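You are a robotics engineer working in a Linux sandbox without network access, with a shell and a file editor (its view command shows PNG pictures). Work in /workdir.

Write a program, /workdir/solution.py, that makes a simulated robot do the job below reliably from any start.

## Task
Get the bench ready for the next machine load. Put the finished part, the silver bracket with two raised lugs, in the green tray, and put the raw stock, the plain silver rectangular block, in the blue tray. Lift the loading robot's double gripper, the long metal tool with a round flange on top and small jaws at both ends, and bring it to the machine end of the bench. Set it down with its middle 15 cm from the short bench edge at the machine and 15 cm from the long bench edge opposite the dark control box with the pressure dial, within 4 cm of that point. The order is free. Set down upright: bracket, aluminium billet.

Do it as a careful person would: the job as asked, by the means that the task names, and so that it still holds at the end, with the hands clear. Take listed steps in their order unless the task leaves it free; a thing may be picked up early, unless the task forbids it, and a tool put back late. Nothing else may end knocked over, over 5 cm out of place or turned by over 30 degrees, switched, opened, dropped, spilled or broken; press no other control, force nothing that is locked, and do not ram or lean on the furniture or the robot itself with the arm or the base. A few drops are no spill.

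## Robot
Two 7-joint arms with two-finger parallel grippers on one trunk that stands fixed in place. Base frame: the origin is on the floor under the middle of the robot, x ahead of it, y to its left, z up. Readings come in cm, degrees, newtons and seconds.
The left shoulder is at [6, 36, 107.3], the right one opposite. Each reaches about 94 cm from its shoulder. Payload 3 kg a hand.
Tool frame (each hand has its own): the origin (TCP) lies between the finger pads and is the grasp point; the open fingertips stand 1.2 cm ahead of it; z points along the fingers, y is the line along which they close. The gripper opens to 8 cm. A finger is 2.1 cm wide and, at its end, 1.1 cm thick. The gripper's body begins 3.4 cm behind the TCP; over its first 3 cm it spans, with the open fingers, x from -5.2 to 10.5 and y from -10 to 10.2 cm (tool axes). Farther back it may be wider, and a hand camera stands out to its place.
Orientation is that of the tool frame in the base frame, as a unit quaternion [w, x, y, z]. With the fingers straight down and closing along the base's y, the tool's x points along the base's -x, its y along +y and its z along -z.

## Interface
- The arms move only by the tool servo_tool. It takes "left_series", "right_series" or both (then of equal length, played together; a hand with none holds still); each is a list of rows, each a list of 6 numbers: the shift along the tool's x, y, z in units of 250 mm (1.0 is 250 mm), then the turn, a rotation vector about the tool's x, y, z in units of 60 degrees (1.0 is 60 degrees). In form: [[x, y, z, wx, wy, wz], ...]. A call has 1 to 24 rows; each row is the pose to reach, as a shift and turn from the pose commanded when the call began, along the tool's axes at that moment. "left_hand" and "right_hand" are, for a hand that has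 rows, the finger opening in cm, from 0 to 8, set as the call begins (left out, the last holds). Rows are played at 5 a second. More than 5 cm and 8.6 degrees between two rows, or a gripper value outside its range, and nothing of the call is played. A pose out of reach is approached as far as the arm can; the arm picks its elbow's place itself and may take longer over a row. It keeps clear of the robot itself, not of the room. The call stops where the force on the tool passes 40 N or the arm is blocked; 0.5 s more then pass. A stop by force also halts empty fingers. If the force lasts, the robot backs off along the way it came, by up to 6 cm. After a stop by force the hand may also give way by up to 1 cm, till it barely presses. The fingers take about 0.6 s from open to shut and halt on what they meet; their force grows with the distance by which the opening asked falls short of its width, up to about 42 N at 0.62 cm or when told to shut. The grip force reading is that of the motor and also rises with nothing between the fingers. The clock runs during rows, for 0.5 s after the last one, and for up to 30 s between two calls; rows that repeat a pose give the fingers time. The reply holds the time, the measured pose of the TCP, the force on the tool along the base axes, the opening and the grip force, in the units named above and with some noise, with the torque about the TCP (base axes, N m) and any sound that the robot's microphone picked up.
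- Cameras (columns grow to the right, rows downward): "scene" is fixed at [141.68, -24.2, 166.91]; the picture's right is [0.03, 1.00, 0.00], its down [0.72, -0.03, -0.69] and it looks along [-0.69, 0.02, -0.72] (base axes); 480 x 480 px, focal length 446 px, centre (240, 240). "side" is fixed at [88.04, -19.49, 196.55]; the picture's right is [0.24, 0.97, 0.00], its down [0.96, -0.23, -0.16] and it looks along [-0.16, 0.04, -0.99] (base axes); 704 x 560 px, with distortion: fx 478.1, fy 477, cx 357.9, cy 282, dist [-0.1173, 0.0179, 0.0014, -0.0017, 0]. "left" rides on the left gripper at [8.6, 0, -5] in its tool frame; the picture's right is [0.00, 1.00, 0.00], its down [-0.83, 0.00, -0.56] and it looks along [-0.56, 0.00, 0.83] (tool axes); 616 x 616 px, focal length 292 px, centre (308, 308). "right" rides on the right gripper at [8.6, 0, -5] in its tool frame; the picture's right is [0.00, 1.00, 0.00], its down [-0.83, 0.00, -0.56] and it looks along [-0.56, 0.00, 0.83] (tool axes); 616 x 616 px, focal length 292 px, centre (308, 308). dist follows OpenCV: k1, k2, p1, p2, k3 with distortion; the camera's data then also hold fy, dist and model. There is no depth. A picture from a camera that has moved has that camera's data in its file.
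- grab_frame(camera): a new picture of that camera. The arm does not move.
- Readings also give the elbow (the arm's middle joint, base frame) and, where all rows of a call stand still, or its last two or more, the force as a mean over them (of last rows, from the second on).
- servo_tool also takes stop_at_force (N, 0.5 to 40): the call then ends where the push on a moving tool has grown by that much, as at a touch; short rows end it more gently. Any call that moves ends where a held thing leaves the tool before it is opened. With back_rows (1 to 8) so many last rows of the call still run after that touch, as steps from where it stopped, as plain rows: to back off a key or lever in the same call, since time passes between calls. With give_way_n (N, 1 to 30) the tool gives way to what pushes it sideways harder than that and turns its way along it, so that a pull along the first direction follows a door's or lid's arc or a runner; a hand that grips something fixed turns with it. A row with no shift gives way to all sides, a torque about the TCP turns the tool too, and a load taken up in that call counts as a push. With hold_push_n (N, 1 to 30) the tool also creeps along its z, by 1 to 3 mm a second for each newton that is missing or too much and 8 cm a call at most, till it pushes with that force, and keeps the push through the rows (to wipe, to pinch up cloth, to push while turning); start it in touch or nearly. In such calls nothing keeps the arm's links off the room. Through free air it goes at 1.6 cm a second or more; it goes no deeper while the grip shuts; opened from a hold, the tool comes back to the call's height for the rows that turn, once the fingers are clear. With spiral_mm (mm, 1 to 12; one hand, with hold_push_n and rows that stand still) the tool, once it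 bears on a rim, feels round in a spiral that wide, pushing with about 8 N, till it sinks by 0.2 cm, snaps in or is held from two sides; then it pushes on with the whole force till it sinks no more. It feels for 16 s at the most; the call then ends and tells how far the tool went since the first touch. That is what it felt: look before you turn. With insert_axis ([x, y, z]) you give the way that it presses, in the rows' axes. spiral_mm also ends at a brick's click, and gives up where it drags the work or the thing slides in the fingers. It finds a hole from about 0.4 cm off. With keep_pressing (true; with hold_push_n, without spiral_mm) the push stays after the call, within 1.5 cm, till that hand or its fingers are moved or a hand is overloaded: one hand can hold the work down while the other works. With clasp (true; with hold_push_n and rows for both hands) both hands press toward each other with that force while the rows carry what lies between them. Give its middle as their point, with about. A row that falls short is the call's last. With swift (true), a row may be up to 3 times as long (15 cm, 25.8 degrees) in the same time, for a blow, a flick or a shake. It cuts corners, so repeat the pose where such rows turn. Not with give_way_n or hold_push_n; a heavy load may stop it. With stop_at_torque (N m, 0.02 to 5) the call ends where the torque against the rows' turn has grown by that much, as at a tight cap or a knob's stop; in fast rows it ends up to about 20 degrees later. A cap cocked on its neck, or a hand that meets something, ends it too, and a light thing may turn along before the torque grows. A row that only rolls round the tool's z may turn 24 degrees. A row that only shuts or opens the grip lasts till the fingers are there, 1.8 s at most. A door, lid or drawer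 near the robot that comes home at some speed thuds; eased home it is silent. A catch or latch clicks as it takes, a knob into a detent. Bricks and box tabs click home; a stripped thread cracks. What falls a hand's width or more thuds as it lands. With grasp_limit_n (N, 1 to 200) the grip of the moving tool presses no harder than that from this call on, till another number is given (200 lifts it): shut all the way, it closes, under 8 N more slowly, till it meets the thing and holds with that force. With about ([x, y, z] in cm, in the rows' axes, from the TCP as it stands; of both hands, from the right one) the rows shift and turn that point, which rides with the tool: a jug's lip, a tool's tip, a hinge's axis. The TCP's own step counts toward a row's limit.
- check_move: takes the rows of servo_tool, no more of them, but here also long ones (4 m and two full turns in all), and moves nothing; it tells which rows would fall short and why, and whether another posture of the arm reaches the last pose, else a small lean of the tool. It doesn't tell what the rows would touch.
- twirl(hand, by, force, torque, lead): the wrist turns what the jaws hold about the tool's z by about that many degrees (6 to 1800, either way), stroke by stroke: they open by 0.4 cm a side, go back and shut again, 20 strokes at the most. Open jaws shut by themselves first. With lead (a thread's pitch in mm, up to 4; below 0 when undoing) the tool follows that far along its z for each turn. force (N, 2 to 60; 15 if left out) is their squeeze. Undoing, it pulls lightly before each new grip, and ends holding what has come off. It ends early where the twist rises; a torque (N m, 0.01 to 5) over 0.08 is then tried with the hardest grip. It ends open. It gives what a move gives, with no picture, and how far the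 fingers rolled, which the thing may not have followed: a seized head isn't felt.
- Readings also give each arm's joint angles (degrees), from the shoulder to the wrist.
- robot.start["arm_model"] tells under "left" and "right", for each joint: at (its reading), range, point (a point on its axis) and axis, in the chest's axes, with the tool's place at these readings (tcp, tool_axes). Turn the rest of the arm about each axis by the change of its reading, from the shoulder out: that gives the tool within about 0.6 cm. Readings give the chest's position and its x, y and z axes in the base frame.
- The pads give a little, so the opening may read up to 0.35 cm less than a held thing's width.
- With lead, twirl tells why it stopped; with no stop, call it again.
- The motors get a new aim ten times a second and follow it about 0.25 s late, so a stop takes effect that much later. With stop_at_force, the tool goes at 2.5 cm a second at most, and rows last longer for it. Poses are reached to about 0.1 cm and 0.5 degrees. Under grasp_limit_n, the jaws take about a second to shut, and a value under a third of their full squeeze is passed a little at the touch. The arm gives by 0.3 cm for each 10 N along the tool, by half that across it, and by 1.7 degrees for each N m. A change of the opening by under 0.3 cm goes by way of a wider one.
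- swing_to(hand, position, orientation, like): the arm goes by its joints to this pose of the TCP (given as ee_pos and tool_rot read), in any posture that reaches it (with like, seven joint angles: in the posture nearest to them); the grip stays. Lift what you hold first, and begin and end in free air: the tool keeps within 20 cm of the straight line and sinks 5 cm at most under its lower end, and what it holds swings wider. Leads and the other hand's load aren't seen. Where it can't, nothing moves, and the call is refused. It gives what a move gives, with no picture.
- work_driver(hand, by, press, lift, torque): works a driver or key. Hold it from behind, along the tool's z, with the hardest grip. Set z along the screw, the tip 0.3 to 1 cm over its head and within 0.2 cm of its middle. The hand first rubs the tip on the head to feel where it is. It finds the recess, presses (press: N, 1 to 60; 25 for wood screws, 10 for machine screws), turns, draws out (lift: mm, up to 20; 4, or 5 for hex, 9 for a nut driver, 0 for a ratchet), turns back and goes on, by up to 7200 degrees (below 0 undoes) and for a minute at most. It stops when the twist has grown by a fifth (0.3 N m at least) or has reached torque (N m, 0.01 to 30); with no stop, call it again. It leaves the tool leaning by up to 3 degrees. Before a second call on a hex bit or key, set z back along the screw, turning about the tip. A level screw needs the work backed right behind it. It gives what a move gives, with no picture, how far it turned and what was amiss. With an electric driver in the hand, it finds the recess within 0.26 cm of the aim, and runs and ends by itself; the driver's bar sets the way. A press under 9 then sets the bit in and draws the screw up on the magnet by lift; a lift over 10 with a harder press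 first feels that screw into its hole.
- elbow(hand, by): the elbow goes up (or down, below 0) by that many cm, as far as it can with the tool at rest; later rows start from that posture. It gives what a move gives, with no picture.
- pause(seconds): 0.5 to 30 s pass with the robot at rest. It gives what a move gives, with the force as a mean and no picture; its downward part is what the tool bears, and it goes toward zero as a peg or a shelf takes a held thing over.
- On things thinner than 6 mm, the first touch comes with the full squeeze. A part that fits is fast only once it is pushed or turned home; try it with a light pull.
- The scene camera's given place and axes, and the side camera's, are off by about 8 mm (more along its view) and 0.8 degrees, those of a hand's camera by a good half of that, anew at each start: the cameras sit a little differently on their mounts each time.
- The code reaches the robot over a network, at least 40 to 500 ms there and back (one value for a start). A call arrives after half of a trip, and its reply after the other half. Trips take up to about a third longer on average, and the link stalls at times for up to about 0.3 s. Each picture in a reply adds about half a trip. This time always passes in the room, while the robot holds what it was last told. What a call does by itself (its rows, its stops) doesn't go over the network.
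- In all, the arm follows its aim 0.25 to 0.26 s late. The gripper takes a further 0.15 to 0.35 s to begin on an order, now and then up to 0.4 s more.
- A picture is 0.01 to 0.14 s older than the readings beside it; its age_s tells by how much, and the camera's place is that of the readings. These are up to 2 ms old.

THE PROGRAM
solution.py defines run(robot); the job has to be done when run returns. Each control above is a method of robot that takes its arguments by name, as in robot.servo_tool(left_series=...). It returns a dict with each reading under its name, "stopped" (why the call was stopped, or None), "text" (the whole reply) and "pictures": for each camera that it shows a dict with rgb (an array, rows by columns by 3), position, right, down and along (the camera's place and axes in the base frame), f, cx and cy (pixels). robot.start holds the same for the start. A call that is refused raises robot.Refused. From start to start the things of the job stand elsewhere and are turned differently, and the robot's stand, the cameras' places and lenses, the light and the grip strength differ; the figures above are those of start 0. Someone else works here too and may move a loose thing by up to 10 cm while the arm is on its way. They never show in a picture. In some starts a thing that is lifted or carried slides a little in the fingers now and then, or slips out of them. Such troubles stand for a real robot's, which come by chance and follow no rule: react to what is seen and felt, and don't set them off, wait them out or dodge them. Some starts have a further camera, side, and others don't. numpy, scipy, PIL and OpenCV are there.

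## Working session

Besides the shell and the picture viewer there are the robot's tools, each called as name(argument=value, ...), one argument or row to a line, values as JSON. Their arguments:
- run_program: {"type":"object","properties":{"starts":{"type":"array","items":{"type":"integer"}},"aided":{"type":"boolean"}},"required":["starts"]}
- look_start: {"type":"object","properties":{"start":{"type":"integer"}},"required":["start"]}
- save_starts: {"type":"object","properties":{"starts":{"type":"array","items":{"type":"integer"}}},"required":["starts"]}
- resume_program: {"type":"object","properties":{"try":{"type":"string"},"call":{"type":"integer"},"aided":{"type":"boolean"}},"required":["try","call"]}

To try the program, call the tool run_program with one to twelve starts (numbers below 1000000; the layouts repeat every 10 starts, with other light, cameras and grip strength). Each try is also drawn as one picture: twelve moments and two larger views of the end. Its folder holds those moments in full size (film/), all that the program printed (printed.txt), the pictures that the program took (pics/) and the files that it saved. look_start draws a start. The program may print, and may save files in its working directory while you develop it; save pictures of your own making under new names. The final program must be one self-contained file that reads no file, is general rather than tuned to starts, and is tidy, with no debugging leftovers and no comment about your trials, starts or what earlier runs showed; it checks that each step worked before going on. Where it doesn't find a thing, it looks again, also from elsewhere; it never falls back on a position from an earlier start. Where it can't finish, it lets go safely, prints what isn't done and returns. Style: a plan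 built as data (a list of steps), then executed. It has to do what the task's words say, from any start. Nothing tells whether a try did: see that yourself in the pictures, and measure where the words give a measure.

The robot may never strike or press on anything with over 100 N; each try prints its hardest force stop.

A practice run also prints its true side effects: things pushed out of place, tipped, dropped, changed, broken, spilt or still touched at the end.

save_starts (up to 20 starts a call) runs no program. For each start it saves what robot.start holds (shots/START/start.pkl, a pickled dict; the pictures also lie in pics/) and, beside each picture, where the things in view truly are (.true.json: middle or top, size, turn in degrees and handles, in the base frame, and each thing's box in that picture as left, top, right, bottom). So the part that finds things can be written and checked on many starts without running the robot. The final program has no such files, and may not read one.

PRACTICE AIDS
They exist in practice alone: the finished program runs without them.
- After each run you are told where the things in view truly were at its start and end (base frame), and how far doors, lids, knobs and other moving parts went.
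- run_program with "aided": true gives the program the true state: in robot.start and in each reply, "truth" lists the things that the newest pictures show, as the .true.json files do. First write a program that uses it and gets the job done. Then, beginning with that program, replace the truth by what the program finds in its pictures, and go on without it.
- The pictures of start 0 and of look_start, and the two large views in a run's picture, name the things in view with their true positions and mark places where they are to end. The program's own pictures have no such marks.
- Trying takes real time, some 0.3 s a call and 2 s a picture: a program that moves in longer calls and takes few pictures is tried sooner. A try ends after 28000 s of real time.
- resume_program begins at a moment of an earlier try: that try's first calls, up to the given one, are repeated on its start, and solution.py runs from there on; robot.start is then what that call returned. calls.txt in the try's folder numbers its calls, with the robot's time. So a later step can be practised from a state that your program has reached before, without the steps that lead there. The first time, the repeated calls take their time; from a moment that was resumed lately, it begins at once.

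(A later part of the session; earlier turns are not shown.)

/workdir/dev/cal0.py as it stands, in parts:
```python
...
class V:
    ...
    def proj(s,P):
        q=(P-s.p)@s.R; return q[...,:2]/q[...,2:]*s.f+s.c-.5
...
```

```bash
cd /workdir; cat > dev/base.py <<'E'
import numpy as np, pickle
from scipy.spatial.transform import Rotation as Rot
def q2R(q): return Rot.from_quat([q[1],q[2],q[3],q[0]]).as_matrix()
def down(yaw=0,tilt=0):
    return Rot.from_euler('z',yaw,degrees=True).as_matrix()@np.diag([-1.,1,-1])@Rot.from_euler('y',tilt,degrees=True).as_matrix()
class B:
    def __init__(s,robot):
        s.r=robot; s.last=robot.start; s.log=[]; s.yaw={'left':0,'right':0}; s.T={}; s.note(robot.start)
    def note(s,r):
        for t in r.get('truth',[]): s.T[t['name']]=t
    def pose(s,h): return np.array(s.last[h+'_ee_pos']),q2R(s.last[h+'_tool_rot'])
    def state(s,h):
        p,R=s.pose(h); y=np.degrees(np.arctan2(-R[0,1],R[1,1])); y+=360*round((s.yaw[h]-y)/360); s.yaw[h]=y
        return np.r_[p,y,np.degrees(np.arctan2(R[2,0],-R[2,2]))]
    def rows(s,h,W):
        p0,R0=s.pose(h)
        return [[float(v) for v in (*(R0.T@(w[:3]-p0)/25),*(Rot.from_matrix(R0.T@down(*w[3:])).as_rotvec(degrees=True)/60))] for w in W]
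    def move(s,h,goal,step=3.5,turn=7.,gap=None,still=1,**kw):
        a=s.state(h); g=np.array(goal,float); d=g-a
        n=int(max(1,np.ceil(np.linalg.norm(d[:3])/step),np.ceil(np.linalg.norm(d[3:])/turn)))
        W=[a+d*k/n for k in range(1,n+1)]+[g]*still
        for i in range(0,len(W),24):
            args={h+'_series':s.rows(h,W[i:i+24])}
            if gap is not None: args[h+'_hand']=gap
            s.last=s.r.servo_tool(**args,**kw); s.yaw[h]=W[i:i+24][-1][3] if not s.last['stopped'] else (s.yaw[h]+W[i:i+24][-1][3])/2; s.state(h)
            if s.last['stopped']: break
        return s.last
    def check(s,h,goals):
        W=[s.state(h)]
        for g in goals:
            a=W[-1]; g=np.array(g,float); n=int(max(1,np.ceil(abs(g[3]-a[3])/45)))
            W+=[a+(g-a)*k/n for k in range(1,n+1)]
        return s.r.check_move(**{h+'_series':s.rows(h,W[1:])})
    def grip(s,h,gap,n=5,**kw):
        s.last=s.r.servo_tool(**{h+'_series':[[0]*6]*n,h+'_hand':gap},**kw); return s.last
    def snap(s,cam,tag=''):
        r=s.r.grab_frame(camera=cam); s.note(r)
        r['gap']=s.last.get(cam+'_finger_gap'); r['all']=dict(s.T)
        s.log.append((tag,cam,r)); return r
    def save(s,name='log.pkl'): pickle.dump(s.log,open(name,'wb'))
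E
cat dev/base.py > solution.py; cat >> solution.py <<'E'
def run(robot):
    b=B(robot)
    b.move('left',[55,12,112,-90,-50]); 
    b.move('right',[55,-18,112,0,0]); b.snap('left','hand')
    b.move('right',[55,-15,112,90,0],gap=2); b.snap('left','hand')
    b.move('left',[35,55,118,0,0])
    b.move('right',[65,-45,105,170,10])
    for tilt in (0,10,20,30,40):
        for r in np.arange(78,95,1.):
            a=np.radians(-10); g=[6+r*np.cos(a),-36+r*np.sin(a),88.5,170,tilt]
            c=b.check('right',[g])
            if 'short' in c['text']: print(tilt,r,c['text']); break
            ok=c['text']
    print(ok)
    for r in (80,84,86,88,89,90,91):
        g=[6+r*np.cos(a),-36+r*np.sin(a),95,170,30]
        x=b.move('right',g,step=1.5); print(r,np.round(b.state('right')-g,2),x['right_joint angles'],x['right_elbow'],x['t'],x['stopped'],x['right_ft_force'])
    b.snap('right','far'); b.snap('scene')
    b.save()
E
```

```text
(no output)
```

run_program(
  starts=[8],
  aided=true,
)

```text
start 8: the program ran to its end; ended at 34 s after 67 calls; force stops 0; side effects: none; picture: runs/004_start8/film.png
truly, at the start (base frame, cm): clamped bracket middle [61.9, 32.8, 86.8], turned 2.0 degrees; out tray top [80.6, -21.0, 85.4], turned -11.0 degrees; aluminium billet middle [52.6, 17.8, 87.0], turned -168.0 degrees; tray top [99.1, -51.9, 85.4], turned 10.0 degrees; double gripper middle [57.4, -0.5, 87.3], turned -149.0 degrees; loading bench top top [84.0, 0.0, 85.0], turned -180.0 degrees; first gripper left jaw middle [65.6, 4.5, 86.3], slid to 0.0 (shut 0.0, open 0.5); first gripper right jaw middle [67.1, 2.0, 86.3], slid to 0.0 (shut 0.0, open 0.5); chip brush middle [80.5, 11.2, 85.8], turned -90.0 degrees; sponge middle [87.5, 18.0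, 86.6]; second gripper left jaw middle [49.1, -5.4, 86.3], slid to 0.0 (shut 0.0, open 0.5); finished parts tray middle [80.6, -21.0, 86.2], turned -11.0 degrees; second gripper right jaw middle [50.6, -7.9, 86.3], slid to 0.0 (shut 0.0, open 0.5); gauge lift lever middle [104.5, -0.8, 104.2], turned to -0.0 degrees (shut 0.0, open 55.0); cleaning cloth middle [85.3, 35.3, 85.1]
truly, at the end (base frame, cm): clamped bracket middle [61.9, 32.8, 86.8], turned 2.0 degrees; out tray top [80.6, -21.0, 85.4], turned -11.0 degrees; aluminium billet middle [52.6, 17.8, 87.0], turned -168.0 degrees; tray top [99.1, -51.9, 85.4], turned 10.0 degrees; double gripper middle [57.4, -0.5, 87.3], turned -149.0 degrees; loading bench top top [84.0, 0.0, 85.0], turned -180.0 degrees; blank parts tray middle [99.1, -51.9, 86.2], turned 10.0 degrees; clamp lever middle [111.4, -40.2, 92.5], turned to 60.0 degrees (shut 0.0, open 60.0); level button middle [111.5, -28.8, 90.3], slid to -0.0 (shut 0.0, open 0.4); load tilt button middle [111.5, -23.0, 90.3], slid to -0.0 (shut 0.0, open 0.4); finished parts tray middle [80.6, -21.0, 86.2], turned -11.0 degrees; air valve middle [112.5, -16.5, 92.5], turned to 90.0 degrees (shut 0.0, open 90.0)
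truly, parts that move: first gripper left jaw slides from 0 (shut) to 5 (open) mm: 0 at the start, 0 to 0 on the way, 0 at the end; first gripper right jaw slides from 0 (shut) to 5 (open) mm: 0 at the start, 0 to 0 on the way, 0 at the end; second gripper left jaw slides from 0 (shut) to 5 (open) mm: 0 at the start, 0 to 0 on the way, 0 at the end; second gripper right jaw slides from 0 (shut) to 5 (open) mm: 0 at the start, 0 to 0 on the way, 0 at the end; gauge lift lever turns from 0 (shut) to 55 (open) degrees: -0 at the start, -0 to -0 on the way, -0 at the end; clamp lever turns from 0 (shut) to 60 (open) degrees: 60 at the start, 60 to 60 on the way, 60 at the end; level button slides from 0 (shut) to 4 (open) mm: -0 at the start, -0 to -0 on the way, -0 at the end; load tilt button slides from 0 (shut) to 4 (open) mm: -0 at the start, -0 to -0 on the way, -0 at the end
0 81.0 right hand would fall short: row 1 (row 1: the arm is stretched; short by 0.5 cm and 0.0 degrees; no clear posture reaches the last pose from here; it does with the tool turned by [17.0, -25.0, 0.0] degrees about the base axes)
10 85.0 right hand would fall short: row 1 (row 1: the arm is stretched; short by 1.0 cm and 0.0 degrees; no clear posture reaches the last pose from here; it does with the tool turned by [-5.0, -30.0, 0.0] degrees about the base axes)
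20 88.0 right hand would fall short: row 1 (row 1: the arm is stretched; short by 1.1 cm and 0.0 degrees; no clear posture reaches the last pose from here)
30 90.0 right hand would fall short: row 1 (row 1: the arm is stretched; short by 0.5 cm and 0.0 degrees; no clear posture reaches the last pose from here)
40 92.0 right hand would fall short: row 1 (row 1: the arm is stretched; short by 0.5 cm and 0.0 degrees; no clear posture reaches the last pose from here)
every row is in reach
80 [-0.08  0.05  0.11 -0.1   0.14] [-6.2, 40.4, -4.4, 88.1, 5.8, 21.6, -183.5] [32.69, -39.32, 126.08] 26.8 None [0.0, -0.1, 0.1]
84 [ 0.01 -0.01  0.01  0.48 -0.22] [-7.3, 48.7, -3.6, 73.4, 5.0, 28.1, -183.3] [34.77, -40.19, 122.03] 28.2 None [-0.2, 0.4, -0.1]
86 [ 0.07 -0.09  0.07 -0.04  0.12] [-7.7, 53.6, -3.6, 64.6, 4.8, 31.8, -182.3] [36.1, -40.51, 119.54] 29.4 None [0.5, -0.7, -0.4]
88 [-0.08  0.08 -0.04 -0.13  0.15] [-7.9, 59.5, -3.7, 54.2, 4.1, 36.3, -181.5] [36.9, -40.54, 116.11] 30.6 None [0.2, -0.4, 0.5]
89 [-0.03 -0.05 -0.01 -0.11 -0.08] [-8.4, 64.5, -3.5, 44.8, 4.0, 40.9, -181.3] [37.63, -41.18, 113.24] 31.7 None [0.2, -0.5, -0.2]
90 [-0.08  0.09  0.02  0.15  0.02] [-9.1, 74.7, -3.0, 26.1, 3.5, 49.2, -181.0] [38.24, -41.73, 107.89] 32.9 None [0.2, 0.4, -0.7]
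91 [-1.07  0.25  0.    0.15  0.02] [-9.2, 74.8, -3.0, 26.0, 3.5, 49.2, -181.0] [38.22, -41.55, 107.54] 33.7 None [0.3, -0.7, -0.3]
```

```bash
cd /workdir; python3 -c "
import pickle,cv2,numpy as np,sys
sys.path.insert(0,'dev')
from base import *
from cal0 import V
L=pickle.load(open('runs/004_start8/log.pkl','rb'))
ims=[]
for (t,c,r),g in zip(L[:2],([55,-18,112,0,0],[55,-15,112,90,0])):
    v=V(r['pictures'][c]); R=down(*g[3:]); im=cv2.resize(v.rgb[::-1,::-1,::-1],None,fx=3,fy=3,interpolation=cv2.INTER_CUBIC)
    for lo,hi in (([-5.2,-10,-6.4],[10.5,10.2,-3.4]),([-3.2,-10,-9],[3.2,10.2,-3.4])):
        C=np.array([[(lo,hi)[(k>>a)&1][a] for a in range(3)] for k in range(8)])@R.T+g[:3]
        uv=((615-v.proj(C))*3+1).astype(int)
        for i in range(8):
            for a in range(3):
                if not i>>a&1: cv2.line(im,tuple(uv[i]),tuple(uv[i|1<<a]),(0,0,255) if lo[0]<-4 else (0,200,0),1)
    c=((615-v.proj(np.array(g[:3],float)))*3).astype(int); cv2.circle(im,tuple(c),3,(255,0,0),-1); print(c)
    ims.append(im[max(0,c[1]-420):max(0,c[1]-420)+520,c[0]-400:c[0]+400])
ims.append(cv2.resize(L[2][2]['pictures']['right']['rgb'][:,:,::-1],(520,520)))
cv2.imwrite('v.png',np.hstack(ims))
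"
```

```text
[921 759]
[921 752]
```

View /workdir/v.png

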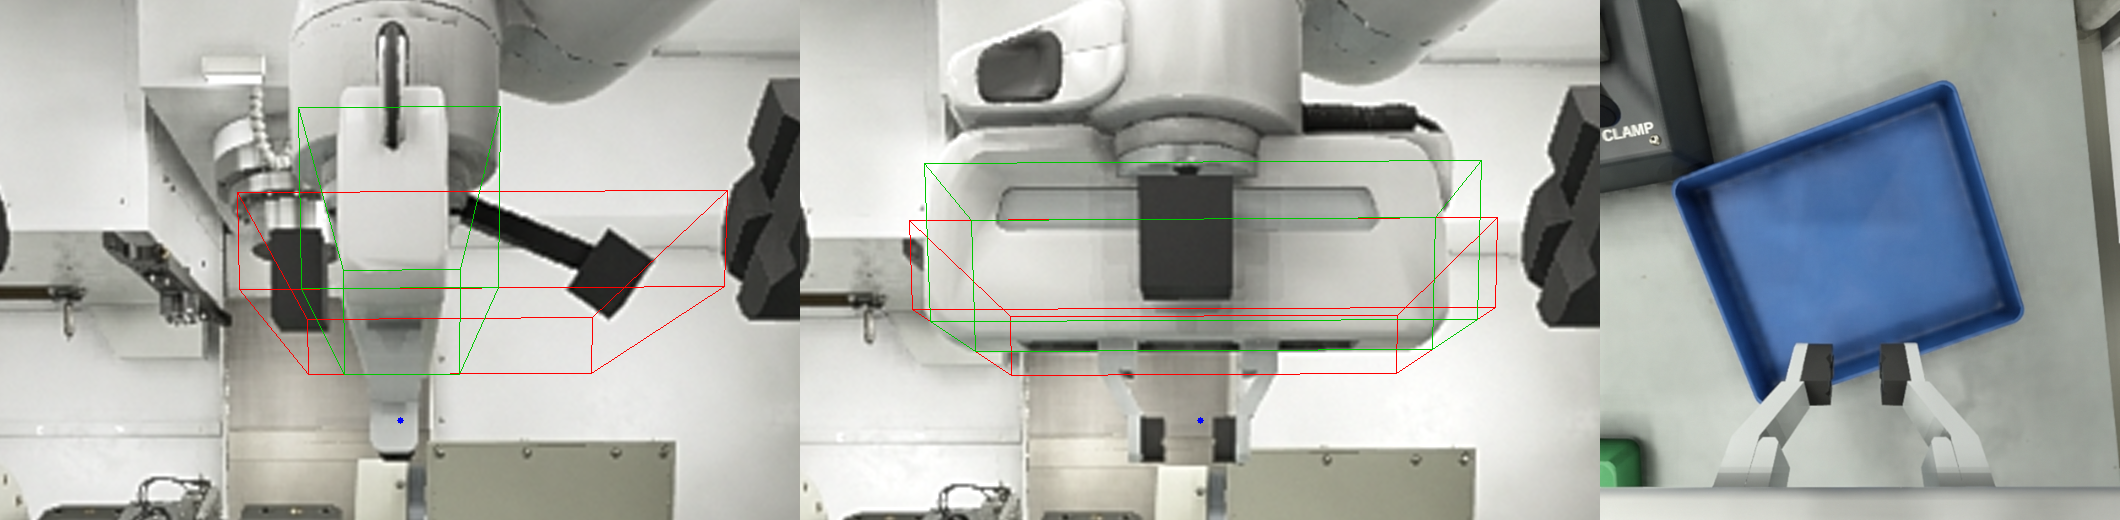

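```bash
cd /workdir; cat dev/base.py > solution.py; cat >> solution.py <<'E'
def run(robot):
    b=B(robot); Z=85
    def look(h,g,tag):
        r=b.move(h,[g[0],g[1],g[2]+Z,g[3],g[4]],still=2)
        e=b.state(h)-[g[0],g[1],g[2]+Z,g[3],g[4]]
        if r['stopped'] or abs(e).max()>1: print(h,g,r['stopped'],e.round(1))
        b.snap(h,tag)
    def close(h,name):
        t=b.T[name]; c=t['centre']
        for yaw,tilt in ((-35,0),(35,15)):
            look(h,[c[0],c[1],14 if name!='double gripper' else 17,yaw,tilt],name)
    b.move('left',[40,50,118,0,0])
    for g in ((56,-45,32,0,10),(68,-28,28,-70,10),(58,-12,25,0,-15),(68,-45,28,70,0),(70,-28,30,150,20)): look('right',g,'survey')
    b.move('right',[60,-28,110,40,0])
    close('right','double gripper')
    b.move('right',[42,-45,116,0,0])
    for g in ((58,28,32,0,10),(64,0,28,60,10),(56,0,25,-15,-15),(68,22,28,-80,5)): look('left',g,'survey')
    for n in ('clamped bracket','aluminium billet'):
        close('left',n)
    b.log.append(('start',None,robot.start))
    b.save()
E
```

```text
(no output)
```

run_program(
  starts=[20,21,22,23,24,25,26,27,28,29],
  aided=true,
)

```text
start 20: the program ran to its end; ended at 58 s after 33 calls; force stops 0; side effects: none; picture: runs/005_start20/film.png
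truly, at the start (base frame, cm): clamped bracket middle [62.6, 8.9, 86.8], turned -99.0 degrees; out tray top [79.7, -15.4, 85.4], turned -87.0 degrees; aluminium billet middle [68.7, 15.9, 87.0], turned 56.0 degrees; tray top [91.4, -53.8, 85.4], turned -110.0 degrees; double gripper middle [59.0, -28.5, 87.3], turned -109.0 degrees; loading bench top top [84.0, -5.0, 85.0], turned -180.0 degrees; second gripper left jaw middle [55.9, -37.6, 86.3], slid to 0.0 (shut 0.0, open 0.5); second gripper right jaw middle [58.6, -38.5, 86.3], slid to 0.0 (shut 0.0, open 0.5); first gripper left jaw middle [62.2, -19.5, 86.3], slid to 0.0 (shut 0.0, open 0.5); spray bottle middle [83.0, 60.5, 98.5], turned -180.0 degrees; first gripper right jaw middle [64.9, -20.4, 86.3], slid to 0.0 (shut 0.0, open 0.5); job card middle [81.0, 49.0, 85.0], turned -90.0 degrees
truly, at the end (base frame, cm): clamped bracket middle [62.6, 8.9, 86.8], turned -99.0 degrees; out tray top [79.7, -15.4, 85.4], turned -87.0 degrees; aluminium billet middle [68.7, 15.9, 87.0], turned 56.0 degrees; tray top [91.4, -53.8, 85.4], turned -110.0 degrees; double gripper middle [59.0, -28.5, 87.3], turned -109.0 degrees; loading bench top top [84.0, -5.0, 85.0], turned -180.0 degrees; chip brush middle [80.5, 6.2, 85.8], turned -90.0 degrees; sponge middle [87.5, 13.0, 86.6]; cleaning cloth middle [85.3, 30.3, 85.1]; rubber stamp middle [99.0, 20.0, 88.9], turned -90.0 degrees; second gripper left jaw middle [55.9, -37.6, 86.3], slid to 0.0 (shut 0.0, open 0.5); second gripper right jaw middle [58.6, -38.5, 86.3], slid to 0.0 (shut 0.0, open 0.5); finished parts tray middle [79.7, -15.4, 86.2], turned -87.0 degrees; job card middle [81.0, 49.0, 85.0], turned -90.0 degrees; first gripper left jaw middle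 [62.2, -19.5, 86.3], slid to 0.0 (shut 0.0, open 0.5); marker pen middle [98.5, 36.0, 85.9], turned -94.0 degrees
truly, parts that move: second gripper left jaw slides from 0 (shut) to 5 (open) mm: 0 at the start, 0 to 0 on the way, 0 at the end; second gripper right jaw slides from 0 (shut) to 5 (open) mm: 0 at the start, 0 to 0 on the way, 0 at the end; first gripper left jaw slides from 0 (shut) to 5 (open) mm: 0 at the start, 0 to 0 on the way, 0 at the end; first gripper right jaw slides from 0 (shut) to 5 (open) mm: 0 at the start, 0 to 0 on the way, 0 at the end; gauge lift lever turns from 0 (shut) to 55 (open) degrees: -0 at the start, -0 to -0 on the way, -0 at the end

start 21: the program ran to its end; ended at 59 s after 33 calls; force stops 0; side effects: none; picture: runs/005_start21/film.png
truly, at the start (base frame, cm): clamped bracket middle [66.6, 18.1, 86.8], turned 84.0 degrees; out tray top [85.0, -12.0, 85.4], turned 180.0 degrees; aluminium billet middle [58.1, -2.7, 87.0], turned -46.0 degrees; tray top [84.7, -52.2, 85.4], turned 165.0 degrees; double gripper middle [64.3, -17.7, 87.3], turned -84.0 degrees; loading bench top top [84.0, 0.0, 85.0], turned -180.0 degrees; first gripper left jaw middle [63.2, -8.1, 86.3], slid to 0.0 (shut 0.0, open 0.5); first gripper right jaw middle [66.1, -7.8, 86.3], slid to 0.0 (shut 0.0, open 0.5); second gripper left jaw middle [65.3, -27.2, 86.3], slid to 0.0 (shut 0.0, open 0.5); chip brush middle [80.5, 11.2, 85.8], turned -90.0 degrees; second gripper right jaw middle [68.2, -26.9, 86.3], slid to 0.0 (shut 0.0, open 0.5); sponge middle [87.5, 18.0, 86.6]; cleaning cloth middle [85.3, 35.3, 85.1]; finished parts tray middle [85.0, -12.0, 86.2], turned 180.0 degrees
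truly, at the end (base frame, cm): clamped bracket middle [66.6, 18.1, 86.8], turned 84.0 degrees; out tray top [85.0, -12.0, 85.4], turned 180.0 degrees; aluminium billet middle [58.1, -2.7, 87.0], turned -46.0 degrees; tray top [84.7, -52.2, 85.4], turned 165.0 degrees; double gripper middle [64.3, -17.7, 87.3], turned -84.0 degrees; loading bench top top [84.0, 0.0, 85.0], turned -180.0 degrees; first gripper left jaw middle [63.2, -8.1, 86.3], slid to 0.0 (shut 0.0, open 0.5); first gripper right jaw middle [66.1, -7.8, 86.3], slid to 0.0 (shut 0.0, open 0.5); second gripper left jaw middle [65.3, -27.2, 86.3], slid to 0.0 (shut 0.0, open 0.5); chip brush middle [80.5, 11.2, 85.8], turned -90.0 degrees; second gripper right jaw middle [68.2, -26.9, 86.3], slid to 0.0 (shut 0.0, open 0.5); finished parts tray middle [85.0, -12.0, 86.2], turned 180.0 degrees; sponge middle [87.5, 18.0, 86.6]
truly, parts that move: first gripper left jaw slides from 0 (shut) to 5 (open) mm: 0 at the start, 0 to 0 on the way, 0 at the end; first gripper right jaw slides from 0 (shut) to 5 (open) mm: 0 at the start, 0 to 0 on the way, 0 at the end; second gripper left jaw slides from 0 (shut) to 5 (open) mm: 0 at the start, 0 to 0 on the way, 0 at the end; second gripper right jaw slides from 0 (shut) to 5 (open) mm: 0 at the start, 0 to 0 on the way, 0 at the end; gauge lift lever turns from 0 (shut) to 55 (open) degrees: -0 at the start, -0 to -0 on the way, -0 at the end

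start 22: the program ran to its end; ended at 60 s after 33 calls; force stops 0; side effects: none; picture: runs/005_start22/film.png
truly, at the start (base frame, cm): clamped bracket middle [73.5, 0.0, 86.8], turned -134.0 degrees; out tray top [82.4, -17.1, 85.4], turned 102.0 degrees; aluminium billet middle [53.3, -7.7, 87.0], turned -9.0 degrees; tray top [91.9, -48.3, 85.4], turned -129.0 degrees; double gripper middle [56.2, -40.2, 87.3], turned -117.0 degrees; loading bench top top [84.0, -5.0, 85.0], turned -180.0 degrees; second gripper left jaw middle [51.9, -48.8, 86.3], slid to 0.0 (shut 0.0, open 0.5); second gripper right jaw middle [54.5, -50.1, 86.3], slid to 0.0 (shut 0.0, open 0.5); first gripper left jaw middle [60.5, -31.7, 86.3], slid to 0.0 (shut 0.0, open 0.5); first gripper right jaw middle [63.1, -33.0, 86.3], slid to 0.0 (shut 0.0, open 0.5); chip brush middle [80.5, 6.2, 85.8], turned -90.0 degrees; finished parts tray middle [82.4, -17.1, 86.2], turned 102.0 degrees; sponge middle [87.5, 13.0, 86.6]
truly, at the end (base frame, cm): clamped bracket middle [73.5, 0.0, 86.8], turned -134.0 degrees; out tray top [82.4, -17.1, 85.4], turned 102.0 degrees; aluminium billet middle [53.3, -7.7, 87.0], turned -9.0 degrees; tray top [91.9, -48.3, 85.4], turned -129.0 degrees; double gripper middle [56.2, -40.2, 87.3], turned -117.0 degrees; loading bench top top [84.0, -5.0, 85.0], turned -180.0 degrees; first gripper left jaw middle [60.5, -31.7, 86.3], slid to 0.0 (shut 0.0, open 0.5); first gripper right jaw middle [63.1, -33.0, 86.3], slid to 0.0 (shut 0.0, open 0.5); second gripper left jaw middle [51.9, -48.8, 86.3], slid to 0.0 (shut 0.0, open 0.5); second gripper right jaw middle [54.5, -50.1, 86.3], slid to 0.0 (shut 0.0, open 0.5);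 chip brush middle [80.5, 6.2, 85.8], turned -90.0 degrees; finished parts tray middle [82.4, -17.1, 86.2], turned 102.0 degrees; sponge middle [87.5, 13.0, 86.6]
truly, parts that move: second gripper left jaw slides from 0 (shut) to 5 (open) mm: 0 at the start, 0 to 0 on the way, 0 at the end; second gripper right jaw slides from 0 (shut) to 5 (open) mm: 0 at the start, 0 to 0 on the way, 0 at the end; first gripper left jaw slides from 0 (shut) to 5 (open) mm: 0 at the start, 0 to 0 on the way, 0 at the end; first gripper right jaw slides from 0 (shut) to 5 (open) mm: 0 at the start, 0 to 0 on the way, 0 at the end; gauge lift lever turns from 0 (shut) to 55 (open) degrees: -0 at the start, -0 to -0 on the way, -0 at the end; spray bottle trigger turns from 0 (shut) to 20 (open) degrees: -0 at the start, -0 to -0 on the way, -0 at the end; gauge plunger slides from 0 (shut) to 25 (open) mm: -0 at the start, -0 to -0 on the way, -0 at the end

start 23: the program ran to its end; ended at 59 s after 33 calls; force stops 0; side effects: none; picture: runs/005_start23/film.png
truly, at the start (base frame, cm): clamped bracket middle [57.8, 6.4, 86.8], turned 45.0 degrees; out tray top [90.0, -17.0, 85.4], turned 180.0 degrees; aluminium billet middle [75.6, -3.7, 87.0], turned 164.0 degrees; tray top [92.7, -45.6, 85.4], turned 13.0 degrees; double gripper middle [72.2, -24.6, 87.3], turned -86.0 degrees; loading bench top top [89.0, -5.0, 85.0], turned 180.0 degrees; first gripper left jaw middle [71.5, -15.1, 86.3], slid to 0.0 (shut 0.0, open 0.5); first gripper right jaw middle [74.4, -14.9, 86.3], slid to 0.0 (shut 0.0, open 0.5); second gripper left jaw middle [73.0, -34.2, 86.3], slid to 0.0 (shut 0.0, open 0.5); chip brush middle [85.5, 6.2, 85.8], turned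 -90.0 degrees; second gripper right jaw middle [75.9, -34.0, 86.3], slid to 0.0 (shut 0.0, open 0.5); sponge middle [92.5, 13.0, 86.6]
truly, at the end (base frame, cm): clamped bracket middle [57.8, 6.4, 86.8], turned 45.0 degrees; out tray top [90.0, -17.0, 85.4], turned 180.0 degrees; aluminium billet middle [75.6, -3.7, 87.0], turned 164.0 degrees; tray top [92.7, -45.6, 85.4], turned 13.0 degrees; double gripper middle [72.2, -24.6, 87.3], turned -86.0 degrees; loading bench top top [89.0, -5.0, 85.0], turned 180.0 degrees; first gripper right jaw middle [74.4, -14.9, 86.3], slid to 0.0 (shut 0.0, open 0.5); first gripper left jaw middle [71.5, -15.1, 86.3], slid to 0.0 (shut 0.0, open 0.5); chip brush middle [85.5, 6.2, 85.8], turned -90.0 degrees; finished parts tray middle [90.0, -17.0, 86.2], turned 180.0 degrees; sponge middle [92.5, 13.0, 86.6]; second gripper right jaw middle [75.9, -34.0, 86.3], slid to 0.0 (shut 0.0, open 0.5); second gripper left jaw middle [73.0, -34.2, 86.3], slid to 0.0 (shut 0.0, open 0.5); gauge lift lever middle [109.5, -5.8, 104.2], turned to -0.0 degrees (shut 0.0, open 55.0); gauge plunger middle [112.0, -1.0, 95.4], slid to -0.0 (shut 0.0, open 2.5); rubber stamp middle [104.0, 20.0, 88.9], turned -90.0 degrees
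truly, parts that move: first gripper left jaw slides from 0 (shut) to 5 (open) mm: 0 at the start, 0 to 0 on the way, 0 at the end; first gripper right jaw slides from 0 (shut) to 5 (open) mm: 0 at the start, 0 to 0 on the way, 0 at the end; second gripper left jaw slides from 0 (shut) to 5 (open) mm: 0 at the start, 0 to 0 on the way, 0 at the end; second gripper right jaw slides from 0 (shut) to 5 (open) mm: 0 at the start, 0 to 0 on the way, 0 at the end; gauge lift lever turns from 0 (shut) to 55 (open) degrees: -0 at the start, -0 to -0 on the way, -0 at the end; gauge plunger slides from 0 (shut) to 25 (open) mm: -0 at the start, -0 to -0 on the way, -0 at the end
left [75.6, -3.7, 14, -35, 0] None [-0.7  0.3  0.   2.3  0.6]
left [75.6, -3.7, 14, 35, 15] None [ -0.8   0.4   0.1 -64.2 -13.8]

start 24: the program ran to its end; ended at 56 s after 33 calls; force stops 0; side effects: none; picture: runs/005_start24/film.png
truly, at the start (base frame, cm): clamped bracket middle [62.7, 4.2, 86.8], turned 8.0 degrees; out tray top [86.3, -26.4, 85.4], turned -103.0 degrees; aluminium billet middle [68.4, -23.1, 87.0], turned -17.0 degrees; tray top [87.2, -54.4, 85.4], turned 91.0 degrees; double gripper middle [57.5, -18.2, 87.3], turned -105.0 degrees; loading bench top top [84.0, -5.0, 85.0], turned -180.0 degrees; first gripper left jaw middle [60.0, -9.0, 86.3], slid to 0.0 (shut 0.0, open 0.5); first gripper right jaw middle [62.8, -9.7, 86.3], slid to 0.0 (shut 0.0, open 0.5); second gripper left jaw middle [55.0, -27.5, 86.3], slid to 0.0 (shut 0.0, open 0.5); second gripper right jaw middle [57.8, -28.2, 86.3], slid to 0.0 (shut 0.0, open 0.5)
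truly, at the end (base frame, cm): clamped bracket middle [62.7, 4.2, 86.8], turned 8.0 degrees; out tray top [86.3, -26.4, 85.4], turned -103.0 degrees; aluminium billet middle [68.4, -23.1, 87.0], turned -17.0 degrees; tray top [87.2, -54.4, 85.4], turned 91.0 degrees; double gripper middle [57.5, -18.2, 87.3], turned -105.0 degrees; loading bench top top [84.0, -5.0, 85.0], turned -180.0 degrees; first gripper right jaw middle [62.8, -9.7, 86.3], slid to 0.0 (shut 0.0, open 0.5); first gripper left jaw middle [60.0, -9.0, 86.3], slid to 0.0 (shut 0.0, open 0.5); second gripper right jaw middle [57.8, -28.2, 86.3], slid to 0.0 (shut 0.0, open 0.5); second gripper left jaw middle [55.0, -27.5, 86.3], slid to 0.0 (shut 0.0, open 0.5); chip brush middle [80.5, 6.2, 85.8], turned -90.0 degrees; finished parts tray middle [86.3, -26.4, 86.2], turned -103.0 degrees; sponge middle [87.5, 13.0, 86.6]; gauge lift lever middle [104.5, -5.8, 104.2], turned to -0.0 degrees (shut 0.0, open 55.0); gauge plunger middle [107.0, -1.0, 95.4], slid to -0.0 (shut 0.0, open 2.5)
truly, parts that move: first gripper left jaw slides from 0 (shut) to 5 (open) mm: 0 at the start, 0 to 0 on the way, 0 at the end; first gripper right jaw slides from 0 (shut) to 5 (open) mm: 0 at the start, 0 to 0 on the way, 0 at the end; second gripper left jaw slides from 0 (shut) to 5 (open) mm: 0 at the start, 0 to 0 on the way, 0 at the end; second gripper right jaw slides from 0 (shut) to 5 (open) mm: 0 at the start, 0 to 0 on the way, 0 at the end; gauge lift lever turns from 0 (shut) to 55 (open) degrees: -0 at the start, -0 to -0 on the way, -0 at the end; gauge plunger slides from 0 (shut) to 25 (open) mm: -0 at the start, -0 to -0 on the way, -0 at the end
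left [68.4, -23.1, 14, -35, 0] None [-2.   9.9  0.  25.2  5.2]
left [68.4, -23.1, 14, 35, 15] None [ -2.1   9.8   0.1 -44.2  -9.8]

start 25: the program ran to its end; ended at 57 s after 33 calls; force stops 0; side effects: none; picture: runs/005_start25/film.png
truly, at the start (base frame, cm): clamped bracket middle [54.5, 17.0, 86.8], turned 139.0 degrees; out tray top [85.0, -22.0, 85.4], turned 180.0 degrees; aluminium billet middle [51.4, -12.8, 87.0], turned -50.0 degrees; tray top [88.8, -46.3, 85.4], turned -165.0 degrees; double gripper middle [60.8, -31.6, 87.3], turned -38.0 degrees; loading bench top top [84.0, -10.0, 85.0], turned -180.0 degrees; first gripper right jaw middle [55.1, -23.4, 86.3], slid to 0.0 (shut 0.0, open 0.5); first gripper left jaw middle [53.3, -25.7, 86.3], slid to 0.0 (shut 0.0, open 0.5); chip brush middle [80.5, 1.2, 85.8], turned -90.0 degrees; second gripper left jaw middle [68.3, -37.6, 86.3], slid to 0.0 (shut 0.0, open 0.5); second gripper right jaw middle [70.1, -35.3, 86.3], slid to 0.0 (shut 0.0, open 0.5)
truly, at the end (base frame, cm): clamped bracket middle [54.5, 17.0, 86.8], turned 139.0 degrees; out tray top [85.0, -22.0, 85.4], turned 180.0 degrees; aluminium billet middle [51.4, -12.8, 87.0], turned -50.0 degrees; tray top [88.8, -46.3, 85.4], turned -165.0 degrees; double gripper middle [60.8, -31.6, 87.3], turned -38.0 degrees; loading bench top top [84.0, -10.0, 85.0], turned -180.0 degrees; first gripper right jaw middle [55.1, -23.4, 86.3], slid to 0.0 (shut 0.0, open 0.5); first gripper left jaw middle [53.3, -25.7, 86.3], slid to 0.0 (shut 0.0, open 0.5); second gripper right jaw middle [70.1, -35.3, 86.3], slid to 0.0 (shut 0.0, open 0.5); second gripper left jaw middle [68.3, -37.6, 86.3], slid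 to 0.0 (shut 0.0, open 0.5); chip brush middle [80.5, 1.2, 85.8], turned -90.0 degrees; finished parts tray middle [85.0, -22.0, 86.2], turned 180.0 degrees; sponge middle [87.5, 8.0, 86.6]
truly, parts that move: first gripper right jaw slides from 0 (shut) to 5 (open) mm: 0 at the start, 0 to 0 on the way, 0 at the end; first gripper left jaw slides from 0 (shut) to 5 (open) mm: 0 at the start, 0 to 0 on the way, 0 at the end; second gripper left jaw slides from 0 (shut) to 5 (open) mm: 0 at the start, 0 to 0 on the way, 0 at the end; second gripper right jaw slides from 0 (shut) to 5 (open) mm: 0 at the start, 0 to 0 on the way, 0 at the end; gauge lift lever turns from 0 (shut) to 55 (open) degrees: -0 at the start, -0 to -0 on the way, -0 at the end; spray bottle trigger turns from 0 (shut) to 20 (open) degrees: -0 at the start, -0 to -0 on the way, -0 at the end

start 26: the program ran to its end; ended at 70 s after 33 calls; force stops 0; side effects: none; picture: runs/005_start26/film.png
truly, at the start (base frame, cm): clamped bracket middle [58.5, 28.6, 86.8], turned -68.0 degrees; out tray top [93.2, -17.4, 85.4], turned 107.0 degrees; aluminium billet middle [66.3, 23.0, 87.0], turned -5.0 degrees; tray top [87.2, -49.7, 85.4], turned -121.0 degrees; double gripper middle [65.6, -8.2, 87.3], turned -123.0 degrees; loading bench top top [84.0, 0.0, 85.0], turned -180.0 degrees; second gripper right jaw middle [62.9, -17.9, 86.3], slid to 0.0 (shut 0.0, open 0.5); second gripper left jaw middle [60.4, -16.3, 86.3], slid to 0.0 (shut 0.0, open 0.5); first gripper left jaw middle [70.7, -0.1, 86.3], slid to 0.0 (shut 0.0, open 0.5); first gripper right jaw middle [73.2, -1.7, 86.3], slid to 0.0 (shut 0.0, open 0.5); chip brush middle [80.5, 11.2, 85.8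], turned -90.0 degrees; sponge middle [87.5, 18.0, 86.6]
truly, at the end (base frame, cm): clamped bracket middle [58.5, 28.6, 86.8], turned -68.0 degrees; out tray top [93.2, -17.4, 85.4], turned 107.0 degrees; aluminium billet middle [66.3, 23.0, 87.0], turned -5.0 degrees; tray top [87.2, -49.7, 85.4], turned -121.0 degrees; double gripper middle [65.6, -8.2, 87.3], turned -123.0 degrees; loading bench top top [84.0, 0.0, 85.0], turned -180.0 degrees; chip brush middle [80.5, 11.2, 85.8], turned -90.0 degrees; sponge middle [87.5, 18.0, 86.6]; cleaning cloth middle [85.3, 35.3, 85.1]; first gripper left jaw middle [70.7, -0.1, 86.3], slid to 0.0 (shut 0.0, open 0.5); first gripper right jaw middle [73.2, -1.7, 86.3], slid to 0.0 (shut 0.0, open 0.5); rubber stamp middle [99.0, 25.0, 88.9], turned -90.0 degrees; job card middle [81.0, 54.0, 85.0], turned -90.0 degrees; marker pen middle [98.5, 41.0, 85.9], turned -94.0 degrees; second gripper left jaw middle [60.4, -16.3, 86.3], slid to 0.0 (shut 0.0, open 0.5); second gripper right jaw middle [62.9, -17.9, 86.3], slid to 0.0 (shut 0.0, open 0.5)
truly, parts that move: second gripper right jaw slides from 0 (shut) to 5 (open) mm: 0 at the start, 0 to 0 on the way, 0 at the end; second gripper left jaw slides from 0 (shut) to 5 (open) mm: 0 at the start, 0 to 0 on the way, 0 at the end; first gripper left jaw slides from 0 (shut) to 5 (open) mm: 0 at the start, 0 to 0 on the way, 0 at the end; first gripper right jaw slides from 0 (shut) to 5 (open) mm: 0 at the start, 0 to 0 on the way, 0 at the end; gauge lift lever turns from 0 (shut) to 55 (open) degrees: -0 at the start, -0 to -0 on the way, -0 at the end; gauge plunger slides from 0 (shut) to 25 (open) mm: -0 at the start, -0 to -0 on the way, -0 at the end

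start 27: the program ran to its end; ended at 69 s after 33 calls; force stops 0; side effects: none; picture: runs/005_start27/film.png
truly, at the start (base frame, cm): clamped bracket middle [52.7, 3.3, 86.8], turned 74.0 degrees; out tray top [85.0, -17.0, 85.4], turned 180.0 degrees; aluminium billet middle [66.2, 7.9, 87.0], turned -6.0 degrees; tray top [96.0, -40.9, 85.4], turned 174.0 degrees; double gripper middle [59.8, -19.3, 87.3], turned -24.0 degrees; loading bench top top [84.0, -5.0, 85.0], turned -180.0 degrees; first gripper right jaw middle [52.2, -12.8, 86.3], slid to 0.0 (shut 0.0, open 0.5); first gripper left jaw middle [51.0, -15.5, 86.3], slid to 0.0 (shut 0.0, open 0.5); second gripper left jaw middle [68.6, -23.2, 86.3], slid to 0.0 (shut 0.0, open 0.5); second gripper right jaw middle [69.8, -20.5, 86.3], slid to 0.0 (shut 0.0, open 0.5)
truly, at the end (base frame, cm): clamped bracket middle [52.7, 3.3, 86.8], turned 74.0 degrees; out tray top [85.0, -17.0, 85.4], turned 180.0 degrees; aluminium billet middle [66.2, 7.9, 87.0], turned -6.0 degrees; tray top [96.0, -40.9, 85.4], turned 174.0 degrees; double gripper middle [59.8, -19.3, 87.3], turned -24.0 degrees; loading bench top top [84.0, -5.0, 85.0], turned -180.0 degrees; chip brush middle [80.5, 6.2, 85.8], turned -90.0 degrees; sponge middle [87.5, 13.0, 86.6]; first gripper right jaw middle [52.2, -12.8, 86.3], slid to 0.0 (shut 0.0, open 0.5); first gripper left jaw middle [51.0, -15.5, 86.3], slid to 0.0 (shut 0.0, open 0.5); second gripper right jaw middle [69.8, -20.5, 86.3], slid to 0.0 (shut 0.0, open 0.5); cleaning cloth middle [85.3, 30.3, 85.1]; second gripper left jaw middle [68.6, -23.2, 86.3], slid to 0.0 (shut 0.0, open 0.5); finished parts tray middle [85.0, -17.0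, 86.2], turned 180.0 degrees; rubber stamp middle [99.0, 20.0, 88.9], turned -90.0 degrees; gauge lift lever middle [104.5, -5.8, 104.2], turned to -0.0 degrees (shut 0.0, open 55.0)
truly, parts that move: first gripper right jaw slides from 0 (shut) to 5 (open) mm: 0 at the start, 0 to 0 on the way, 0 at the end; first gripper left jaw slides from 0 (shut) to 5 (open) mm: 0 at the start, 0 to 0 on the way, 0 at the end; second gripper left jaw slides from 0 (shut) to 5 (open) mm: 0 at the start, 0 to 0 on the way, 0 at the end; second gripper right jaw slides from 0 (shut) to 5 (open) mm: 0 at the start, 0 to 0 on the way, 0 at the end; gauge lift lever turns from 0 (shut) to 55 (open) degrees: -0 at the start, -0 to -0 on the way, -0 at the end; spray bottle trigger turns from 0 (shut) to 20 (open) degrees: -0 at the start, -0 to -0 on the way, -0 at the end

start 28: the program ran to its end; ended at 76 s after 33 calls; force stops 0; side effects: none; picture: runs/005_start28/film.png
truly, at the start (base frame, cm): clamped bracket middle [61.9, 32.8, 86.8], turned 1.0 degrees; out tray top [80.6, -21.0, 85.4], turned -11.0 degrees; aluminium billet middle [52.6, 17.8, 87.0], turned -168.0 degrees; tray top [99.1, -51.9, 85.4], turned 10.0 degrees; double gripper middle [57.4, -0.5, 87.3], turned -149.0 degrees; loading bench top top [84.0, 0.0, 85.0], turned 180.0 degrees; first gripper left jaw middle [65.6, 4.4, 86.3], slid to 0.0 (shut 0.0, open 0.5); second gripper left jaw middle [49.1, -5.4, 86.3], slid to 0.0 (shut 0.0, open 0.5); first gripper right jaw middle [67.1, 1.9, 86.3], slid to 0.0 (shut 0.0, open 0.5); second gripper right jaw middle [50.6, -7.9, 86.3], slid to 0.0 (shut 0.0, open 0.5); finished parts tray middle [80.6, -21.0, 86.2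], turned -11.0 degrees; chip brush middle [80.5, 11.2, 85.8], turned -90.0 degrees
truly, at the end (base frame, cm): clamped bracket middle [61.9, 32.8, 86.8], turned 1.0 degrees; out tray top [80.6, -21.0, 85.4], turned -11.0 degrees; aluminium billet middle [52.6, 17.8, 87.0], turned -168.0 degrees; tray top [99.1, -51.9, 85.4], turned 10.0 degrees; double gripper middle [57.4, -0.5, 87.3], turned -149.0 degrees; loading bench top top [84.0, 0.0, 85.0], turned 180.0 degrees; first gripper left jaw middle [65.6, 4.4, 86.3], slid to 0.0 (shut 0.0, open 0.5); first gripper right jaw middle [67.1, 1.9, 86.3], slid to 0.0 (shut 0.0, open 0.5); second gripper left jaw middle [49.1, -5.4, 86.3], slid to 0.0 (shut 0.0, open 0.5); second gripper right jaw middle [50.6, -7.9, 86.3], slid to 0.0 (shut 0.0, open 0.5); chip brush middle [80.5, 11.2, 85.8], turned -90.0 degrees; sponge middle [87.5, 18.0, 86.6]; cleaning cloth middle [85.3, 35.2, 85.1]
truly, parts that move: first gripper left jaw slides from 0 (shut) to 5 (open) mm: 0 at the start, 0 to 0 on the way, 0 at the end; second gripper left jaw slides from 0 (shut) to 5 (open) mm: 0 at the start, 0 to 0 on the way, 0 at the end; first gripper right jaw slides from 0 (shut) to 5 (open) mm: 0 at the start, 0 to 0 on the way, 0 at the end; second gripper right jaw slides from 0 (shut) to 5 (open) mm: 0 at the start, 0 to 0 on the way, 0 at the end; gauge lift lever turns from 0 (shut) to 55 (open) degrees: -0 at the start, -0 to -0 on the way, -0 at the end

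start 29: the program ran to its end; ended at 57 s after 33 calls; force stops 0; side effects: none; picture: runs/005_start29/film.png
truly, at the start (base frame, cm): clamped bracket middle [63.1, 25.4, 86.8], turned -169.0 degrees; out tray top [85.0, -12.0, 85.4], turned 180.0 degrees; aluminium billet middle [70.9, -16.5, 87.0], turned 98.0 degrees; tray top [95.8, -51.2, 85.4], turned -56.0 degrees; double gripper middle [63.3, -30.3, 87.3], turned -133.0 degrees; loading bench top top [84.0, 0.0, 85.0], turned -180.0 degrees; second gripper left jaw middle [56.9, -37.4, 86.3], slid to 0.0 (shut 0.0, open 0.5); second gripper right jaw middle [59.0, -39.3, 86.3], slid to 0.0 (shut 0.0, open 0.5); chip brush middle [80.5, 11.2, 85.8], turned -90.0 degrees; sponge middle [87.5, 18.0, 86.6]; first gripper left jaw middle [69.8, -23.3, 86.3], slid to 0.0 (shut 0.0, open 0.5); first gripper right jaw middle [71.9, -25.2, 86.3], slid to 0.0 (shut 0.0, open 0.5); finished parts tray middle [85.0, -12.0, 86.2], turned 180.0 degrees; cleaning cloth middle [85.3, 35.3, 85.1]; gauge lift lever middle [104.5, -0.8, 104.2], turned to -0.0 degrees (shut 0.0, open 55.0); rubber stamp middle [99.0, 25.0, 88.9], turned -90.0 degrees
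truly, at the end (base frame, cm): clamped bracket middle [63.1, 25.4, 86.8], turned -169.0 degrees; out tray top [85.0, -12.0, 85.4], turned 180.0 degrees; aluminium billet middle [70.9, -16.5, 87.0], turned 98.0 degrees; tray top [95.8, -51.2, 85.4], turned -56.0 degrees; double gripper middle [63.3, -30.3, 87.3], turned -133.0 degrees; loading bench top top [84.0, 0.0, 85.0], turned -180.0 degrees; first gripper left jaw middle [69.8, -23.3, 86.3], slid to 0.0 (shut 0.0, open 0.5); first gripper right jaw middle [71.9, -25.2, 86.3], slid to 0.0 (shut 0.0, open 0.5); finished parts tray middle [85.0, -12.0, 86.2], turned 180.0 degrees; chip brush middle [80.5, 11.2, 85.8], turned -90.0 degrees; second gripper left jaw middle [56.9, -37.4, 86.3], slid to 0.0 (shut 0.0, open 0.5); second gripper right jaw middle [59.0, -39.3, 86.3], slid to 0.0 (shut 0.0, open 0.5); sponge middle [87.5, 18.0, 86.6]; gauge lift lever middle [104.5, -0.8, 104.2], turned to -0.0 degrees (shut 0.0, open 55.0); air valve middle [112.5, -16.5, 92.5], turned to 90.0 degrees (shut 0.0, open 90.0); height comparator middle [109.5, 4.0, 97.5], turned 180.0 degrees
truly, parts that move: second gripper left jaw slides from 0 (shut) to 5 (open) mm: 0 at the start, 0 to 0 on the way, 0 at the end; second gripper right jaw slides from 0 (shut) to 5 (open) mm: 0 at the start, 0 to 0 on the way, 0 at the end; first gripper left jaw slides from 0 (shut) to 5 (open) mm: 0 at the start, 0 to 0 on the way, 0 at the end; first gripper right jaw slides from 0 (shut) to 5 (open) mm: 0 at the start, 0 to 0 on the way, 0 at the end; gauge lift lever turns from 0 (shut) to 55 (open) degrees: -0 at the start, -0 to -0 on the way, -0 at the end; air valve turns from 0 (shut) to 90 (open) degrees: 90 at the start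, 90 to 90 on the way, 90 at the end; gauge plunger slides from 0 (shut) to 25 (open) mm: -0 at the start, -0 to -0 on the way, -0 at the end
left [70.9, -16.5, 14, -35, 0] None [-1.3  5.8 -0.2  9.5  2. ]
left [70.9, -16.5, 14, 35, 15] None [ -1.4   5.7  -0.1 -60.  -13. ]
```

```bash
cd /workdir; cat > dev/look1.py <<'E'
import pickle,cv2,numpy as np,sys
L=pickle.load(open('runs/005_start%s/log.pkl'%sys.argv[1],'rb'))
S=[r['pictures'][c]['rgb'] for t,c,r in L if t=='survey']
ims=[s[:,:,::-1] for s in S]
for k in (0,5,8):
    g=np.log(cv2.cvtColor(S[k],cv2.COLOR_RGB2GRAY).astype(np.float32)+20)
    a=cv2.GaussianBlur(g,(0,0),.8)-cv2.GaussianBlur(g,(0,0),4)
    m=np.hypot(cv2.Sobel(a,-1,1,0)/8,cv2.Sobel(a,-1,0,1)/8)
    print(np.percentile(m,[10,25,50,75]))
    ims.append(cv2.cvtColor((255*m/(m+.012)).astype(np.uint8),cv2.COLOR_GRAY2BGR))
ims=[cv2.resize(i,(480,480),interpolation=cv2.INTER_AREA) for i in ims]
cv2.imwrite('v.png',np.vstack([np.hstack(ims[i:i+4]) for i in range(0,12,4)]))
E
python3 dev/look1.py 25
```

```text
[0.00091692 0.00172408 0.00432249 0.01838153]
[0.00091775 0.00170055 0.00378026 0.012242  ]
[0.00097533 0.00185244 0.00503648 0.01794675]
```

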